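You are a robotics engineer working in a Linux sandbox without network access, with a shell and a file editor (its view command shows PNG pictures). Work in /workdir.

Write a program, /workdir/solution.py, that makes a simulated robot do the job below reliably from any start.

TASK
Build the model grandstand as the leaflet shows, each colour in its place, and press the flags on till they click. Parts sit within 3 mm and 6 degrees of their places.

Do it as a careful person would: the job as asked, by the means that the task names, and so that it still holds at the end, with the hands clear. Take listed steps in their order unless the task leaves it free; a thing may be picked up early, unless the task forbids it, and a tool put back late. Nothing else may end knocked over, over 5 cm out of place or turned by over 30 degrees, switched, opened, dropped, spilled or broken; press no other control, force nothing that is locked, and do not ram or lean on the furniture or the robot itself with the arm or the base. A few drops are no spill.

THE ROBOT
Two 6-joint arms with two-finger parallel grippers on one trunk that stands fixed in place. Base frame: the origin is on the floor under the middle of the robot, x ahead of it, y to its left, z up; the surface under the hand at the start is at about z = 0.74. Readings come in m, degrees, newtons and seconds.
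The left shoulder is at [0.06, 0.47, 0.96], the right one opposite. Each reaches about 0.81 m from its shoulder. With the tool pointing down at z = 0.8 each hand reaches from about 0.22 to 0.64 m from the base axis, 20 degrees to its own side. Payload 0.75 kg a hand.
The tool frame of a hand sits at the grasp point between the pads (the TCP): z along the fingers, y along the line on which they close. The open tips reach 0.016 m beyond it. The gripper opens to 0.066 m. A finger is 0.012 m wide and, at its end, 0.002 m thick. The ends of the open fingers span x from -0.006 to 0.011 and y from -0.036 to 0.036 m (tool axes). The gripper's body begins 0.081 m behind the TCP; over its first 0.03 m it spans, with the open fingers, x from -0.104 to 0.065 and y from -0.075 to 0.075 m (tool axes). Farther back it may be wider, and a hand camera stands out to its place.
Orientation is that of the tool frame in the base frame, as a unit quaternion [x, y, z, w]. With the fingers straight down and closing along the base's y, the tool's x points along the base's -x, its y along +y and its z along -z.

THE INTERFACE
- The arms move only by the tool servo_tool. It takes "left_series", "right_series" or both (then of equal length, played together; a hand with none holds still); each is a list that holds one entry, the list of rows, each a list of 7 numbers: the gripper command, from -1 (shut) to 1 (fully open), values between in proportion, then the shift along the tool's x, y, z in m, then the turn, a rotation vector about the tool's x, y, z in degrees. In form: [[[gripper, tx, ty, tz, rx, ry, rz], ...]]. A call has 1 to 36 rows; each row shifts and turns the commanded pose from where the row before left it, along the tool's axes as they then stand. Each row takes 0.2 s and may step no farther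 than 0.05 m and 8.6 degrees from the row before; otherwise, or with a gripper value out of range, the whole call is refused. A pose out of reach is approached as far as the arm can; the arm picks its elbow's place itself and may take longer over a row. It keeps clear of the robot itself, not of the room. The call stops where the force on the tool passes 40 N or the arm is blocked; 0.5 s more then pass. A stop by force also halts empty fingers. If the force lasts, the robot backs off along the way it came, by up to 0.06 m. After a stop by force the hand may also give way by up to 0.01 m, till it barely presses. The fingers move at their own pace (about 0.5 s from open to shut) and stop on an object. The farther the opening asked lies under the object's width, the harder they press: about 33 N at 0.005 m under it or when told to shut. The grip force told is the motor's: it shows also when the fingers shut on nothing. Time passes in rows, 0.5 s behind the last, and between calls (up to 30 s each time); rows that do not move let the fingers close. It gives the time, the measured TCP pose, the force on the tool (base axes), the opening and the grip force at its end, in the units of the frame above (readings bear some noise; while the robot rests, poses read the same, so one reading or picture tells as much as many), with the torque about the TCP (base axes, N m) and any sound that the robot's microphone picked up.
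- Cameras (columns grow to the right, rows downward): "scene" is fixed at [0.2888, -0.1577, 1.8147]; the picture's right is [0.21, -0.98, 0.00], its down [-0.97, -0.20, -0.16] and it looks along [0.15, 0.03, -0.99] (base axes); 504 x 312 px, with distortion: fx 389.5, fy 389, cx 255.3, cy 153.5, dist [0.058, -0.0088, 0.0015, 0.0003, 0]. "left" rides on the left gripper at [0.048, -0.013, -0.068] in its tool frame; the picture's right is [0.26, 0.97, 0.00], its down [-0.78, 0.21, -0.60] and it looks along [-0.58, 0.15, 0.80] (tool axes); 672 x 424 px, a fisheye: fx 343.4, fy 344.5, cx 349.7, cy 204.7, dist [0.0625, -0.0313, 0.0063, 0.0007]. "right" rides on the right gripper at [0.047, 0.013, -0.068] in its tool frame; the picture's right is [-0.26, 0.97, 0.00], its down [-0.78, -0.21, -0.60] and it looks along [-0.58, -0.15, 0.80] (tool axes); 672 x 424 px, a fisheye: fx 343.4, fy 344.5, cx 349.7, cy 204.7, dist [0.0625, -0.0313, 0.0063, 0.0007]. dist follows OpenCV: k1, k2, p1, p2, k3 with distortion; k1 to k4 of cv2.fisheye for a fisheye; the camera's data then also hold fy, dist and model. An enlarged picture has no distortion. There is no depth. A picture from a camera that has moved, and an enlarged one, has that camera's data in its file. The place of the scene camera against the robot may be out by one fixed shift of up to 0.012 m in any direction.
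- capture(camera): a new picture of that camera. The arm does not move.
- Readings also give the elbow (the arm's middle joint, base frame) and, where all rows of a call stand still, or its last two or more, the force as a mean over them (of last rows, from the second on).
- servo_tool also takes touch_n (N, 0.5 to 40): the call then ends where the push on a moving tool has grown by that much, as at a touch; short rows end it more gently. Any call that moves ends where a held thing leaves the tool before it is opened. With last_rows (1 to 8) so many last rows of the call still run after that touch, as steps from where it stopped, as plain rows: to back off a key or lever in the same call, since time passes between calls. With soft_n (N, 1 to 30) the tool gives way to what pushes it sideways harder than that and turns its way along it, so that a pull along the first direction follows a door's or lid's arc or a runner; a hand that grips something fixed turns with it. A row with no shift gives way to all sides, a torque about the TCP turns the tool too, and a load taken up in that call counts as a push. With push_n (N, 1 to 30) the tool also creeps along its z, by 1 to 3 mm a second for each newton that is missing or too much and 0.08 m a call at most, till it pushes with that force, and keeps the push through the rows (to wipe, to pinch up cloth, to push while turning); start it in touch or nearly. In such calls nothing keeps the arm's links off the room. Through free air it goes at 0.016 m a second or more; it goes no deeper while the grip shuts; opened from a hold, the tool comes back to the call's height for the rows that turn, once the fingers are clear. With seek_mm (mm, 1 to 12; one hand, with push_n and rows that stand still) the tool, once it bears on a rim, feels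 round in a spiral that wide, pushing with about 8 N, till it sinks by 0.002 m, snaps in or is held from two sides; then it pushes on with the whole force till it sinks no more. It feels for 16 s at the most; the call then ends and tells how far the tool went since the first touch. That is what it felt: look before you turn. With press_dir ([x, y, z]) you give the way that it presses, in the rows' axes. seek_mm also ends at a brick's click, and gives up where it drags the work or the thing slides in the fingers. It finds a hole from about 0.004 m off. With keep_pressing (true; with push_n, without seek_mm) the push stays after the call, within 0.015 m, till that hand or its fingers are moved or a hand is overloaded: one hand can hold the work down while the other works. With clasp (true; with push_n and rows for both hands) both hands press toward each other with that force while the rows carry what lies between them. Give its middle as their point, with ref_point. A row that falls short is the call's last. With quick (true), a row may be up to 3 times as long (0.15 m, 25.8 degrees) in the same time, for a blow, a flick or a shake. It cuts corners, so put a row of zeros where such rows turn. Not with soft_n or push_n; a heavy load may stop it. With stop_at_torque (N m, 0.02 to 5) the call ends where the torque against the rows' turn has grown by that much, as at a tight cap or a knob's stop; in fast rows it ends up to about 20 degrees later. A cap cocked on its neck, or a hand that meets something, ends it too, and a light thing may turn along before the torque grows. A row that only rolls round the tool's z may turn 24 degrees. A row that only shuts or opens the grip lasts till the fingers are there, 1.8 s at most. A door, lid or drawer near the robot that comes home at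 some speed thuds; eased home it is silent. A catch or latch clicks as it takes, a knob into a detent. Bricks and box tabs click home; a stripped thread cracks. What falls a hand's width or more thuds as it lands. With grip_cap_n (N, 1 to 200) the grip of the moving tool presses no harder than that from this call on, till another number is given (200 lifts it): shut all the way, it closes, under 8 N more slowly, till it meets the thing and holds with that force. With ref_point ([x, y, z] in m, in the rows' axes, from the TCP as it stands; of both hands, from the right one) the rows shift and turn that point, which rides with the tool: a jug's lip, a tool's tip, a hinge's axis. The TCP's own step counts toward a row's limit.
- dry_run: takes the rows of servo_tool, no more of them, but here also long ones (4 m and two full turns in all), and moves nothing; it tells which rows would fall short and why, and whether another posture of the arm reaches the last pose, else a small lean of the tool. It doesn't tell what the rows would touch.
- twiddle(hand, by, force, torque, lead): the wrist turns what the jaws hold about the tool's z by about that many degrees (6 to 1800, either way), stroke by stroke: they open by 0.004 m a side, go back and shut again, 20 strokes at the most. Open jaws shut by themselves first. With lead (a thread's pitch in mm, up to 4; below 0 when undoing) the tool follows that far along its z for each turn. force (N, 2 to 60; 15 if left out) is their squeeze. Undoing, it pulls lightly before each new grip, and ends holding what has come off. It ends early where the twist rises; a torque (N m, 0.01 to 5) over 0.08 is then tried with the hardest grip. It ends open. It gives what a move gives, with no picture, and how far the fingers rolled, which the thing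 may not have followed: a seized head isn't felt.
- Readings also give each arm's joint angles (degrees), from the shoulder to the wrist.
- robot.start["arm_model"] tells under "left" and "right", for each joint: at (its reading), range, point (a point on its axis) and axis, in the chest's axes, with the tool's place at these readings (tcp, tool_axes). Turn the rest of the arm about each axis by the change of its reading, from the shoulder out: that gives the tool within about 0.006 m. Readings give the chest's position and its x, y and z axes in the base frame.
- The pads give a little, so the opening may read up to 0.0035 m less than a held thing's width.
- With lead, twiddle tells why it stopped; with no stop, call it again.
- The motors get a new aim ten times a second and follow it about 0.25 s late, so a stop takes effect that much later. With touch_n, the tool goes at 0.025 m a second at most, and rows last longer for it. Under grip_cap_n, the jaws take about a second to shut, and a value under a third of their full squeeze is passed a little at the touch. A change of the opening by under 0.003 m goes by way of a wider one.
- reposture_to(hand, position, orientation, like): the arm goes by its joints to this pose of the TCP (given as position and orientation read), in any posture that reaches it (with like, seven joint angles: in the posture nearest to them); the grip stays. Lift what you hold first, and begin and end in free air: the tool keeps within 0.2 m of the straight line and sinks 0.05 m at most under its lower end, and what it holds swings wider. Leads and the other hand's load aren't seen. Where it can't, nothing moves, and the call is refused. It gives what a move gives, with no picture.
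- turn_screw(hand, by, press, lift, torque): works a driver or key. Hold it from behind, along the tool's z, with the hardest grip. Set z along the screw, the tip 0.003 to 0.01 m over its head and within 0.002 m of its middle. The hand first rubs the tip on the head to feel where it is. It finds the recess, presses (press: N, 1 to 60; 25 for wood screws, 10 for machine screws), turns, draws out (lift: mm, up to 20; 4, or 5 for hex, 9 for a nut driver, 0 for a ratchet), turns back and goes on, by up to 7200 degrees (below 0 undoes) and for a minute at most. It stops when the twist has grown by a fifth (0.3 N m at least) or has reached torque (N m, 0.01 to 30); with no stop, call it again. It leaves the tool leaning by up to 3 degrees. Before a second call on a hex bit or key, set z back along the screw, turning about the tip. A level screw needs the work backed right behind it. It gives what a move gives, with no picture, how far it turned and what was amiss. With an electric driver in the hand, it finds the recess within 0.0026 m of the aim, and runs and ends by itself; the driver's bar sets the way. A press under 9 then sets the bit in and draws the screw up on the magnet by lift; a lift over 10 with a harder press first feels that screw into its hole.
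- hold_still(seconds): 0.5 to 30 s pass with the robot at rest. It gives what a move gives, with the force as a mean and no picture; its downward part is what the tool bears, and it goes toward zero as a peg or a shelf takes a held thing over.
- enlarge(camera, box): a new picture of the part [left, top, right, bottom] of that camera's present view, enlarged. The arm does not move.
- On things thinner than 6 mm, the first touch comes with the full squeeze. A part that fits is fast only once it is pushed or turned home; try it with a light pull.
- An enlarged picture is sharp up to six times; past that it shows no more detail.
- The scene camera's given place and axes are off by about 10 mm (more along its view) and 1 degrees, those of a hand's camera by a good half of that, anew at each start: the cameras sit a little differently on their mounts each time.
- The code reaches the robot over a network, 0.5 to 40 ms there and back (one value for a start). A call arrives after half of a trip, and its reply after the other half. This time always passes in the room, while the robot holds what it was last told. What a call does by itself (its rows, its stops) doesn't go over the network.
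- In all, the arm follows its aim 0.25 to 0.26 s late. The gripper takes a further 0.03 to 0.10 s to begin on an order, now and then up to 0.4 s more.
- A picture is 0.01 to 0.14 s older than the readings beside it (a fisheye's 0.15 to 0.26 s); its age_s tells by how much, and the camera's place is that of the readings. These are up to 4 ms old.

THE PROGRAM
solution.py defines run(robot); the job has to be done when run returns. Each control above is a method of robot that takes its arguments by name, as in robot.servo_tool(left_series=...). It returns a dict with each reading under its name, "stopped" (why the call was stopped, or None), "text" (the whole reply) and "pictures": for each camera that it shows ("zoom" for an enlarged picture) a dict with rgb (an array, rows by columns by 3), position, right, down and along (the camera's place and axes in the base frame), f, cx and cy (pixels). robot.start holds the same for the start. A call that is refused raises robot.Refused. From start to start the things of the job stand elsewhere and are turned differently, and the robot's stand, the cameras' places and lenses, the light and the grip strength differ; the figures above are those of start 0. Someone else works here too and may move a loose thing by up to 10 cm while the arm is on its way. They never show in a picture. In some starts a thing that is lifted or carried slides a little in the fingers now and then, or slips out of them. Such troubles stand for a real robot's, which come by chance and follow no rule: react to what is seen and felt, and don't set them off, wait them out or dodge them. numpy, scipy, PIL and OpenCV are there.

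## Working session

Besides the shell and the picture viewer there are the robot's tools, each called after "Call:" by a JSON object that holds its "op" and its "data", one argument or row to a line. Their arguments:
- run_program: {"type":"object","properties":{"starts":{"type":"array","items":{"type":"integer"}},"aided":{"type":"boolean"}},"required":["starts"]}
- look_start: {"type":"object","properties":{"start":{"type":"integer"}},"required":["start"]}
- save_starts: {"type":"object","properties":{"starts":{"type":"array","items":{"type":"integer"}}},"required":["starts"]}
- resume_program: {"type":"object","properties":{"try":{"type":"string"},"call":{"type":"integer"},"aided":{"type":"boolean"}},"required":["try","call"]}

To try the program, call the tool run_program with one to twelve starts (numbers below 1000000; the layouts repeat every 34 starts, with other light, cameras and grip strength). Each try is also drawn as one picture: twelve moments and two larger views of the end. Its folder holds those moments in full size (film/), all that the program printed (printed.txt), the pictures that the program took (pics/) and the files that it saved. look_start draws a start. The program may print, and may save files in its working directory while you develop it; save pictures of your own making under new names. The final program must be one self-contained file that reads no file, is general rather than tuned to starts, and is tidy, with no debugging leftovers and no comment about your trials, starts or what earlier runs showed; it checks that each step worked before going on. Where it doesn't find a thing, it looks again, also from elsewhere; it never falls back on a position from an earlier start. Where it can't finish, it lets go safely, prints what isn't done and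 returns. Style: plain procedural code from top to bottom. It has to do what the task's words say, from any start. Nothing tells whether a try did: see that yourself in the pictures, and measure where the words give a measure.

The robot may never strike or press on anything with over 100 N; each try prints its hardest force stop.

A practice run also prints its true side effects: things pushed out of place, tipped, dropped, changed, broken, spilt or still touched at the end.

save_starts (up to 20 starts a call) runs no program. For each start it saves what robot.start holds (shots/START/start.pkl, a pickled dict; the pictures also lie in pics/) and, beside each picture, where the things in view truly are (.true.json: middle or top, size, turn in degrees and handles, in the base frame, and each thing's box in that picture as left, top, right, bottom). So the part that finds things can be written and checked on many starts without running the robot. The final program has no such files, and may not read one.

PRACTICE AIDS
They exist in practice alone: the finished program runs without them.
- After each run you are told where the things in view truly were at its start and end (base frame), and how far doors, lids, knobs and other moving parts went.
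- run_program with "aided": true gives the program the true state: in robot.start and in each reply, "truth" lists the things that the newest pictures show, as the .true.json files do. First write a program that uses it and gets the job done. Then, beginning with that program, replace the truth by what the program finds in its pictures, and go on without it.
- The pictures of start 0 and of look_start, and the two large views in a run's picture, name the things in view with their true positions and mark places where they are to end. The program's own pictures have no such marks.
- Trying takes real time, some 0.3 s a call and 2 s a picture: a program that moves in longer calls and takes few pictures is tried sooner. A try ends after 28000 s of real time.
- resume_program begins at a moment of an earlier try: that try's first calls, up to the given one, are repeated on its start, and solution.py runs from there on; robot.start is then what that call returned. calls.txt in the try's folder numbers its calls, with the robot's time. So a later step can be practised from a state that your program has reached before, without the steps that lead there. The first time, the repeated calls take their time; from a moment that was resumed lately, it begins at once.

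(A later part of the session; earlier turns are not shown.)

```bash
cd /workdir && ls -la src dev && wc -l src/*.py && cat mk.sh
```

```text
dev:
total 124
drwxr-xr-x 2 agent agent 4096 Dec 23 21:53 .
drwxr-xr-x 9 agent agent 4096 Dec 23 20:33 ..
-rw-r--r-- 1 agent agent  632 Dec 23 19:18 basem.py
-rw-r--r-- 1 agent agent 2583 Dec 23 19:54 cols.py
-rw-r--r-- 1 agent agent  738 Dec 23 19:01 e1.py
-rw-r--r-- 1 agent agent 1147 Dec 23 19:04 e2.py
-rw-r--r-- 1 agent agent 1994 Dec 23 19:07 e3.py
-rw-r--r-- 1 agent agent  798 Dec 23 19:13 e4.py
-rw-r--r-- 1 agent agent 2206 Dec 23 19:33 e5.py
-rw-r--r-- 1 agent agent 2853 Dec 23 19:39 e6.py
-rw-r--r-- 1 agent agent 1549 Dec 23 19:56 e7.py
-rw-r--r-- 1 agent agent 1526 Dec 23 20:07 e8.py
-rw-r--r-- 1 agent agent  311 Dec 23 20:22 env.py
-rw-r--r-- 1 agent agent  639 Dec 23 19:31 fing2.py
-rw-r--r-- 1 agent agent  661 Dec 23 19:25 fingm.py
-rw-r--r-- 1 agent agent 1174 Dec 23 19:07 kin0.py
-rwxr-xr-x 1 agent agent  222 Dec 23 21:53 lg.sh
-rw-r--r-- 1 agent agent 2004 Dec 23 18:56 lib0.py
-rw-r--r-- 1 agent agent 3782 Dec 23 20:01 partm.py
-rw-r--r-- 1 agent agent 1205 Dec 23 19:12 plot.py
-rw-r--r-- 1 agent agent  520 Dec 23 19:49 pp.py
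-rw-r--r-- 1 agent agent 4716 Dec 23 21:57 tools.py
-rw-r--r-- 1 agent agent 1032 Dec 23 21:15 v.py
-rw-r--r-- 1 agent agent  351 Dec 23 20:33 x1.py
-rw-r--r-- 1 agent agent  599 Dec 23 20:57 x2.py
-rw-r--r-- 1 agent agent 1124 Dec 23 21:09 x3.py
-rw-r--r-- 1 agent agent 4338 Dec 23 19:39 x_move.py
-rw-r--r-- 1 agent agent 6290 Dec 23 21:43 z_log.py

src:
total 128
drwxr-xr-x 2 agent agent  4096 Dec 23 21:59 .
drwxr-xr-x 9 agent agent  4096 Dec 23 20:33 ..
-rw-r--r-- 1 agent agent 10791 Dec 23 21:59 a_geom.py
-rw-r--r-- 1 agent agent  8737 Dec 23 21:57 b_fit.py
-rw-r--r-- 1 agent agent  4727 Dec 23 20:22 c_arm.py
-rw-r--r-- 1 agent agent 10308 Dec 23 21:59 d_parts.py
-rw-r--r-- 1 agent agent 11793 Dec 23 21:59 e_world.py
-rw-r--r-- 1 agent agent  7064 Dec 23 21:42 f_room.py
-rw-r--r-- 1 agent agent  3971 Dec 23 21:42 g_move.py
-rw-r--r-- 1 agent agent 13944 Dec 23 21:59 h_find.py
-rw-r--r-- 1 agent agent  8866 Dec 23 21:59 h_hunt.py
-rw-r--r-- 1 agent agent 11271 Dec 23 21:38 i_plan.py
-rw-r--r-- 1 agent agent 10525 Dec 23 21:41 j_job.py
   273 src/a_geom.py
   164 src/b_fit.py
    99 src/c_arm.py
   174 src/d_parts.py
   248 src/e_world.py
   131 src/f_room.py
    91 src/g_move.py
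   237 src/h_find.py
   137 src/h_hunt.py
   198 src/i_plan.py
   231 src/j_job.py
  1983 total
#!/bin/sh
# mk.sh            -> final file;  mk.sh dev [experiment] -> with logging
cd /workdir
if [ "$1" = dev ]; then cat src/*.py dev/z_log.py $2 > solution.py; else cat src/*.py > solution.py; fi
python -c "import ast;ast.parse(open('/workdir/solution.py').read())" && wc -l solution.py
```

```bash
cd /workdir && cat src/a_geom.py src/b_fit.py
```

```text
"""Builds the model grandstand.

The hand cameras measure every part by fitting a model of its edges to their
pictures. Each part is gripped, brought over its place, lined up by sight, put
in by touch and checked by sight. Lengths are in metres, angles in degrees and
poses are 4 x 4 matrices.
"""
import functools
import itertools

import cv2
import numpy as np
from scipy import fft
from scipy.linalg import block_diag
from scipy.spatial import ConvexHull
from scipy.spatial.transform import Rotation

MM = 0.001
UP = np.array([0.0, 0.0, 1.0])
RANDOM = np.random.default_rng(0)


# ---------------------------------------------------------------- geometry

def pose(shift=(0, 0, 0), turn=(0, 0, 0)):
    """A pose from a shift and a rotation vector."""
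    T = np.eye(4)
    T[:3, :3] = Rotation.from_rotvec(np.radians(turn)).as_matrix()
    T[:3, 3] = shift
    return T


def inv(T):
    out = np.eye(4)
    out[:3, :3] = T[:3, :3].T
    out[:3, 3] = -T[:3, :3].T @ T[:3, 3]
    return out


def moved(T, points):
    return np.asarray(points) @ T[:3, :3].T + T[:3, 3]


def swept(Ts, points):
    """The points as each of many poses carries them."""
    return points @ np.swapaxes(Ts[:, :3, :3], 1, 2) + Ts[:, None, :3, 3]


def raised(T, height):
    T = np.array(T)
    T[..., 2, 3] += height
    return T


def turn_of(T):
    return Rotation.from_matrix(T[:3, :3]).as_rotvec(degrees=True)


def twist_of(T):
    """Shift and rotation vector (radians) of a pose, as six numbers."""
    return np.r_[T[:3, 3], np.radians(turn_of(T))]


def from_twist(x):
    return pose(x[:3], np.degrees(x[3:]))


def unit(v):
    v = np.asarray(v, float)
    return v / np.maximum(np.linalg.norm(v, axis=-1, keepdims=True), 1e-12)


def norm(v):
    return float(np.linalg.norm(v))


def spread(shift_mm, turn_deg):
    """Covariance of a twist, from its standard deviations."""
    return np.diag(np.r_[np.ones(3) * shift_mm * MM, np.radians(np.ones(3) * turn_deg)] ** 2)


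def adjoint(T):
    """Carries a twist from the frame with the pose T into the frame around it."""
    A = np.zeros((6, 6))
    A[:3, :3] = A[3:, 3:] = T[:3, :3]
    A[:3, 3:] = np.cross(T[:3, 3], T[:3, :3].T).T
    return A


def need(condition, trouble):
    if not condition:
        raise RuntimeError(trouble)


# ---------------------------------------------------------------- shapes

def solid(corners_mm):
    """A convex solid: its corners, its faces and its edges with the normals of their two faces."""
    corners = np.asarray(corners_mm, float) * MM
    hull = ConvexHull(corners)
    edges = []
    for i, face in enumerate(hull.simplices):
        for k, j in enumerate(hull.neighbors[i]):
            if j > i and hull.equations[i, :3] @ hull.equations[j, :3] < 0.9995:
                a, b = corners[np.delete(face, k)]
                edges.append((a, b, hull.equations[i, :3], hull.equations[j, :3]))
    _, first = np.unique(hull.equations.round(5) + 0.0, axis=0, return_index=True)
    corners = corners[hull.vertices]
    middle = (corners.min(0) + corners.max(0)) / 2
    return dict(corners=corners, planes=hull.equations[first], edges=edges, middle=middle,
                radius=np.linalg.norm(corners - middle, axis=1).max())


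def ring(x, y, z, half_x, half_y):
    return [(x + i * half_x, y + j * half_y, z) for i, j in ((-1, -1), (1, -1), (1, 1), (-1, 1))]


def box(xs, ys, zs):
    return solid(list(itertools.product(xs, ys, zs)))


def column(x, y, levels):
    """A solid with the rectangular sections (z, half_x, half_y)."""
    return solid([p for z, half_x, half_y in levels for p in ring(x, y, z, half_x, half_y)])


def lathe(x, y, levels, sides=20):
    """A solid with the round sections (z, radius)."""
    angles = np.arange(sides) * 2 * np.pi / sides
    return solid([(x + r * np.cos(a), y + r * np.sin(a), z) for z, r in levels for a in angles])


def loft(*sections):
    """A solid through the rectangles (z, xs, ys)."""
    return solid([(x, y, z) for z, xs, ys in sections for x in xs for y in ys])


def rounded(cores, radius):
    """The hull of balls around the cores."""
    ball = unit([d for d in itertools.product((-1, 0, 1), repeat=3) if any(d)])
    return solid((np.array(cores)[:, None] + radius * ball).reshape(-1, 3))


def pebble(xs, ys, zs, radius):
    return rounded(list(itertools.product(*[(min(v) + radius, max(v) - radius) for v in (xs, ys, zs)])), radius)


def placed(s, T, margin=0.0, paint=None):
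    """The solid at a pose, grown by a margin."""
    normals = s["planes"][:, :3] @ T[:3, :3].T
    return dict(corners=moved(T, s["corners"]), middle=moved(T, s["middle"]), radius=s["radius"] + 2 * margin,
                planes=np.c_[normals, s["planes"][:, 3] - normals @ T[:3, 3] - margin], paint=paint)


def skin_of(s, step):
    """Points all over the solid's surface, corners first, about a step apart."""
    points = [s["corners"]]
    points += [np.linspace(a, b, int(np.ceil(norm(b - a) / step)) + 1) for a, b, _, _ in s["edges"]]
    for face in s["corners"][ConvexHull(s["corners"]).simplices]:
        n = int(3 * np.linalg.norm(face - face[[1, 2, 0]], axis=1).max() / step) + 1
        points.append(np.array([(i, j, n - i - j) for i in range(n) for j in range(n - i)]) @ face / n)
    left, kept = np.concatenate(points), []
    while len(left):
        kept.append(left[0])
        left = left[np.linalg.norm(left - left[0], axis=1) > (0.4 if len(kept) <= len(s["corners"]) else 0.8) * step]
    return np.array(kept)


def scattered(solids, count):
    """Random points on the outer faces of the solids, their normals and which solid each lies on."""
    hulls = [ConvexHull(s["corners"]) for s in solids]
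    faces = np.concatenate([hull.points[hull.simplices] for hull in hulls])
    areas = np.linalg.norm(np.cross(faces[:, 1] - faces[:, 0], faces[:, 2] - faces[:, 0]), axis=1)
    ids = np.searchsorted(np.cumsum(areas), (np.arange(count) + 0.5) / count * areas.sum())
    points = np.einsum("ni,nij->nj", RANDOM.dirichlet((1, 1, 1), count), faces[ids])
    normals = np.concatenate([hull.equations[:, :3] for hull in hulls])[ids]
    owners = np.repeat(np.arange(len(hulls)), [len(hull.simplices) for hull in hulls])[ids]
    outer = np.all([depth_in(s, points + 0.2 * MM * normals) < 0 for s in solids], 0)
    return points[outer], normals[outer], owners[outer]


def rim(x, y, z, half_x, half_y, facing=UP):
    """The four edges of a hole in a level face, each with the face's normal and the way to its dark side."""
    corners = np.array(ring(x, y, z, half_x, half_y)) * MM
    ends = np.roll(corners, -1, axis=0)
    return [(a, b, facing, np.cross(UP, unit(b - a))) for a, b in zip(corners, ends)]


def make_model(solids, marks=()):
    """Points along all outer edges of the solids and along the marks on their level faces."""
    lines = [(a, b, n1, n2, np.zeros(3), i) for i, s in enumerate(solids) for a, b, n1, n2 in s["edges"]]
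    lines += [(a, b, facing, facing, dark, -1) for a, b, facing, dark in marks]
    rows = []
    for a, b, n1, n2, dark, owner in lines:
        count = max(1, round(min(norm(b - a) / MM * 1.5, 4 * np.sqrt(norm(b - a) / MM))))
        for t in (np.arange(count) + 0.5) / count:
            rows.append(np.r_[a + t * (b - a), unit(b - a), n1, n2, dark, owner, norm(b - a) / count])
    rows = np.array(rows)
    keep = np.ones(len(rows), bool)
    for i, s in enumerate(solids):
        others = (rows[:, 15] != i) & (rows[:, 15] >= 0)
        for n in (rows[:, 6:9], rows[:, 9:12]):
            keep &= ~(others & (depth_in(s, rows[:, :3] + n * 0.05 * MM) > -0.01 * MM))
    rows = rows[keep]
    crease = (rows[:, 15] < 0) | (np.sum(rows[:, 6:9] * rows[:, 9:12], 1) < 0.6)
    return dict(solids=solids, at=rows[:, :3], way=rows[:, 3:6], n1=rows[:, 6:9], n2=rows[:, 9:12],
                dark=rows[:, 12:15], length=rows[:, 16], crease=crease)


def depth_in(s, points):
    """How deep the points lie in a solid; outside it, minus a lower bound of their distance."""
    return -(points @ s["planes"][:, :3].T + s["planes"][:, 3]).max(-1)


def first_hits(solids, eye, rays, margin=0.0):
    """How far each unit ray from the eye goes till it meets one of the solids, grown by the margin, and which."""
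    far, which = np.full(len(rays), 1e3), np.full(len(rays), -1)
    for k, s in enumerate(solids):
        offset = s["middle"] - eye
        near = np.flatnonzero(offset @ offset - (rays @ offset) ** 2 < (s["radius"] + 2 * abs(margin)) ** 2)
        if len(near):
            start = s["planes"][:, :3] @ eye + s["planes"][:, 3] - margin
            rate = rays[near] @ s["planes"][:, :3].T
            t = -start / np.where(np.abs(rate) < 1e-9, 1e-9, rate)
            enter = np.maximum(np.where(rate < 0, t, 0).max(1), 0)
            hit = enter < np.minimum(np.where(rate >= 0, t, 1e3).min(1), far[near])
            far[near[hit]], which[near[hit]] = enter[hit], k
    return far, which


def shaded(solids, eye, points, margin=0.0):
    """Which of the points the solids, grown by the margin, hide from the eye."""
    return first_hits(solids, eye, unit(points - eye), margin)[0] < np.linalg.norm(points - eye, axis=1)


# ---------------------------------------------------------------- pictures

def to_pixels(pic, P):
    """Pixels of points given in the camera's frame."""
    x, y, z = P[..., 0], P[..., 1], P[..., 2]
    if pic.get("model") == "fisheye":
        r = np.maximum(np.hypot(x, y), 1e-9)
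        angle = np.minimum(np.arctan2(r, z), 1.5)
        k, a2 = pic["dist"], angle * angle
        scale = angle * (1 + a2 * (k[0] + a2 * (k[1] + a2 * (k[2] + a2 * k[3])))) / r
    else:
        scale = 1 / np.maximum(z, 1e-3)
    return np.stack([pic["f"] * x * scale + pic["cx"], pic.get("fy", pic["f"]) * y * scale + pic["cy"]], -1) - 0.5


def to_rays(pic, uv):
    """Unit rays, in the camera's frame, through the pixels."""
    x = (uv[..., 0] + 0.5 - pic["cx"]) / pic["f"]
    y = (uv[..., 1] + 0.5 - pic["cy"]) / pic.get("fy", pic["f"])
    if pic.get("model") != "fisheye":
        return unit(np.stack([x, y, np.ones_like(x)], -1))
    r = np.maximum(np.hypot(x, y), 1e-9)
    k, angle = pic["dist"], r
    for _ in range(8):
        a2 = angle * angle
        angle = r / (1 + a2 * (k[0] + a2 * (k[1] + a2 * (k[2] + a2 * k[3]))))
    return np.stack([x / r * np.sin(angle), y / r * np.sin(angle), np.cos(angle)], -1)


def in_picture(pic, uv, border):
    height, width = pic["rgb"].shape[:2]
    return (uv[..., 0] > border) & (uv[..., 0] < width - 1 - border) & (uv[..., 1] > border) & (uv[..., 1] < height - 1 - border)


def sample(image, uv):
    """The image's values at an (n, m, 2) array of pixels."""
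    uv = uv.astype(np.float32)
    return cv2.remap(image, uv[..., 0], uv[..., 1], cv2.INTER_LINEAR, borderMode=cv2.BORDER_REPLICATE)


# ---------------------------------------------------------------- fitting models to pictures

WAYS = 12


def smooth(pic):
    if "smooth" not in pic:
        pic["smooth"] = cv2.GaussianBlur(pic["rgb"].astype(np.float32), (0, 0), 0.8)
    return pic["smooth"]


def edge_maps(pic, level):
    """How much each pixel, or its neighbourhood of 2 ** level pixels, looks like an edge of each direction."""
    maps = pic.setdefault("edge maps", {})
    if not maps:
        image = cv2.GaussianBlur(smooth(pic), (0, 0), 0.7)
        gx, gy = cv2.Sobel(image, -1, 1, 0, scale=0.125), cv2.Sobel(image, -1, 0, 1, scale=0.125)
        ones = np.ones((1, 3), np.float32)
        xx, yy, xy = cv2.transform(gx * gx, ones), cv2.transform(gy * gy, ones), cv2.transform(gx * gy, ones)
        size, angle = cv2.cartToPolar(xx - yy, 2 * xy)
        size = size / (size + np.float32(30))
        cos, sin = size * np.cos(angle), size * np.sin(angle)
        full = []
        for k in range(WAYS):
            c, s = np.float32(np.cos(2 * np.pi * k / WAYS)), np.float32(np.sin(2 * np.pi * k / WAYS))
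            full.append(np.clip((cos * c + sin * s - 0.6 * size) * 640, 0, 255).astype(np.uint8))
        maps[0] = np.array(full)
    if level not in maps:
        finer = edge_maps(pic, level - 1)
        wide = [cv2.addWeighted(cv2.dilate(m, np.ones((3, 3), np.uint8)), 0.6, m, 0.4, 0) for m in finer]
        maps[level] = np.array([cv2.pyrDown(m) for m in wide])
    return maps[level]


def darkness(pic, level=0):
    maps = pic.setdefault("dark maps", {})
    if level not in maps:
        maps[level] = cv2.pyrDown(darkness(pic, level - 1)) if level else np.clip(np.log(110 / (smooth(pic).max(-1) + 5)), 0, 1)
    return maps[level]


def thinned(ids, most):
    return ids[np.linspace(0, len(ids) - 1, min(len(ids), most)).astype(int)], max(1, len(ids) / most)


def visible_edges(view, model, T, most):
    """The edge points that show in the view (picture, camera pose, solids in the way) if the model has the pose T,
    which of them lie on its contour, and the length of edge that each stands for."""
    pic, camera, blockers = view
    eye = moved(inv(T), camera[:3, 3])
    to_eye = unit(eye - model["at"])
    f1, f2 = np.sum(to_eye * model["n1"], 1), np.sum(to_eye * model["n2"], 1)
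    contour = (f1 > 0) != (f2 > 0)
    P = moved(inv(camera) @ T, model["at"])
    shows = contour | (model["crease"] & (np.minimum(f1, f2) > 0.12))
    shows &= (P[:, 2] > 0.01) & in_picture(pic, to_pixels(pic, P), 3) & (np.abs(np.sum(to_eye * model["way"], 1)) < 0.97)
    ids, thinning = thinned(np.flatnonzero(shows), 3 * most)
    ids = ids[~shaded(model["solids"], eye, model["at"][ids], -0.1 * MM)]
    ids = ids[~shaded(blockers, camera[:3, 3], moved(T, model["at"][ids] + 1.5 * MM * to_eye[ids]))]
    ids, further = thinned(ids, most)
    return ids, contour[ids], model["length"][ids] * thinning * further


def outline(view, model, T, ids, contour):
    """The pixels of edge points, their outward normals, and how they move with a twist of the model."""
    pic, M = view[0], inv(view[1]) @ T
    at = model["at"][ids]
    P = moved(M, at)
    uv = to_pixels(pic, P)
    D = np.stack([(to_pixels(pic, P + 1e-5 * axis) - uv) / 1e-5 for axis in M[:3, :3].T], -1)
    along = np.einsum("nij,nj->ni", D, model["way"][ids])
    normal = unit(along)[:, ::-1] * (1, -1)
    inward = np.where(contour[:, None], -unit(model["n1"][ids] + model["n2"][ids]), model["dark"][ids])
    normal *= np.where(np.einsum("ni,nij,nj->n", normal, D, inward) > 0, -1, 1)[:, None]
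    return dict(uv=uv, normal=normal, J=np.concatenate([D, np.cross(at[:, None], D)], -1), scale=np.linalg.norm(along, axis=1),
                signed=model["dark"][ids].any(1), noise=np.hypot(0.45, 0.1 * MM * pic["f"] / np.linalg.norm(P, axis=1)))


def edge_offsets(pic, seen, reach, black):
    """For each outline point, how far off along its normal the likeliest edge lies, and how clear it is."""
    steps = np.arange(-reach - 1, reach + 1.01, 0.5)
    line = seen["uv"][:, None] + steps[:, None] * seen["normal"][:, None]
    side = (seen["normal"][:, ::-1] * (1, -1))[:, None]
    profile = sum(sample(smooth(pic), line + k * side) for k in (-1.2, 0, 1.2)) / 3
    change = profile[:, 2:] - profile[:, :-2]
    size = np.where(seen["signed"][:, None] & (change.sum(-1) < 0), 0, np.linalg.norm(change, axis=-1))
    if black:
        dark = sample(darkness(pic), line)
        size *= np.clip(0.5 + 10 * (dark[:, :-2] - dark[:, 2:]), 0.1, 1)
    before, middle, after = size[:, :-2], size[:, 1:-1], size[:, 2:]
    clear = middle ** 2 / (middle ** 2 + 40) * (middle >= before) * (middle > after)
    merit = clear * np.sqrt(middle / (size.max(1, keepdims=True) + 1e-6)) * np.exp(-(steps[2:-2] / reach) ** 2)
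    best = merit.argmax(1)
    pick = np.arange(len(best)), best
    shift = 0.25 * (before[pick] - after[pick]) / np.minimum(before[pick] - 2 * middle[pick] + after[pick], -1e-6)
    return steps[2:-2][best] + np.clip(shift, -0.25, 0.25), clear[pick]


def refine(view, model, T, cov, now, reaches, most):
    """Draws the model from the pose `now` onto the nearest edges; T and cov are what was believed before."""
    ids, contour, length = visible_edges(view, model, now, most)
    if len(ids) < 12:
        return dict(pose=T, cov=cov, score=0.0, count=len(ids), strain=0.0, explains=0.0)
    prior = np.linalg.inv(cov)
    for reach in reaches:
        seen = outline(view, model, now, ids, contour)
        reach = round(reach * max(1, np.median(seen["noise"]) / 0.7))
        offset, clear = edge_offsets(view[0], seen, reach, "black" in model)
        J = np.einsum("ni,nij->nj", seen["normal"], seen["J"])
        gap, x = twist_of(inv(now) @ T), np.zeros(6)
        share = min(0.5, 40 / len(ids)) / seen["noise"] ** 2
        for width in reach * np.array([1, 0.7, 0.5, 0.35, 0.35]):
            w = clear * share / (1 + ((offset - J @ x) / width) ** 2) ** 2
            info = J.T @ (J * w[:, None]) + prior
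            x = np.linalg.solve(info, J.T @ (w * offset) + prior @ gap)
        now = now @ from_twist(x)
    match = clear * np.exp(-((offset - J @ x) / (2.2 * seen["noise"])) ** 2)
    gap = twist_of(inv(now) @ T)
    return dict(pose=now, cov=np.linalg.inv(info), score=match.mean(), count=len(ids), strain=gap @ prior @ gap,
                explains=(match - 0.4) @ (length * seen["scale"]))


def search(view, model, T, cov, tries=1500, keep=3):
    """The poses within the prior that best cover edges of the picture, by annealed sampling."""
    ids, contour, _ = visible_edges(view, model, T, 160)
    if len(ids) < 12:
        return []
    pic, seen, root = view[0], outline(view, model, T, ids, contour), np.linalg.cholesky(cov)
    G = (seen["J"] @ root).reshape(-1, 6)
    gains, axes = np.linalg.eigh(G.T @ G / len(ids))
    gains = np.sqrt(np.maximum(gains, 1e-9))
    if gains.max() < 0.7:
        return []
    root, G = root @ axes, (G @ axes).astype(np.float32)
    way = np.round(np.arctan2(seen["normal"][:, 1], seen["normal"][:, 0]) / np.pi * WAYS).astype(int) % WAYS
    Z = RANDOM.normal(size=(2 * tries, 6))
    for stage, level in enumerate(np.repeat(np.arange(int(np.clip(np.log2(gains.max() / 2), 0, 3)), -1, -1), 2)):
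        if stage:
            Z = Z[RANDOM.choice(len(Z), tries, p=chance)]
            Z = Z + RANDOM.normal(size=Z.shape) * np.minimum(2.0 ** level / gains, 0.5) * RANDOM.uniform(0.1, 1, (tries, 1))
        maps = edge_maps(pic, level)
        uv = ((Z.astype(np.float32) @ G.T).reshape(len(Z), -1, 2) + seen["uv"].astype(np.float32)) / 2 ** level
        u, v = np.moveaxis(np.clip((uv + 0.5).astype(int), 0, np.array(maps.shape[:0:-1]) - 1), -1, 0)
        merit = maps[way, v, u].mean(1) / 255 - 0.004 * np.sum(Z * Z, 1)
        if "black" in model:
            dark, out = darkness(pic, level), 1.5 * seen["normal"]
            merit += 2 * (sample(dark, uv - out) - sample(dark, uv + out)).mean(1)
        chance = 1 / (np.argsort(np.argsort(-merit)) + 0.02 * tries) ** 2
        chance /= chance.sum()
    found = []
    for z in Z[np.argsort(-merit)[:tries // 2]]:
        if len(found) < keep and all(norm((z - other) * gains) > 3 for other in found):
            found.append(z)
    return [T @ from_twist(root @ z) for z in found]


def fit(view, model, T, cov, around=None):
    """The pose of the model, known roughly as T with the covariance cov, that best matches the view."""
    around = cov if around is None else around
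    rough = [refine(view, model, T, around, start, (4, 2), 200) for start in [T] + search(view, model, T, around)]
    best = max(rough, key=lambda r: r["score"] - 0.003 * r["strain"])
    return refine(view, model, T, cov, best["pose"], (3, 2, 2), 500)
```

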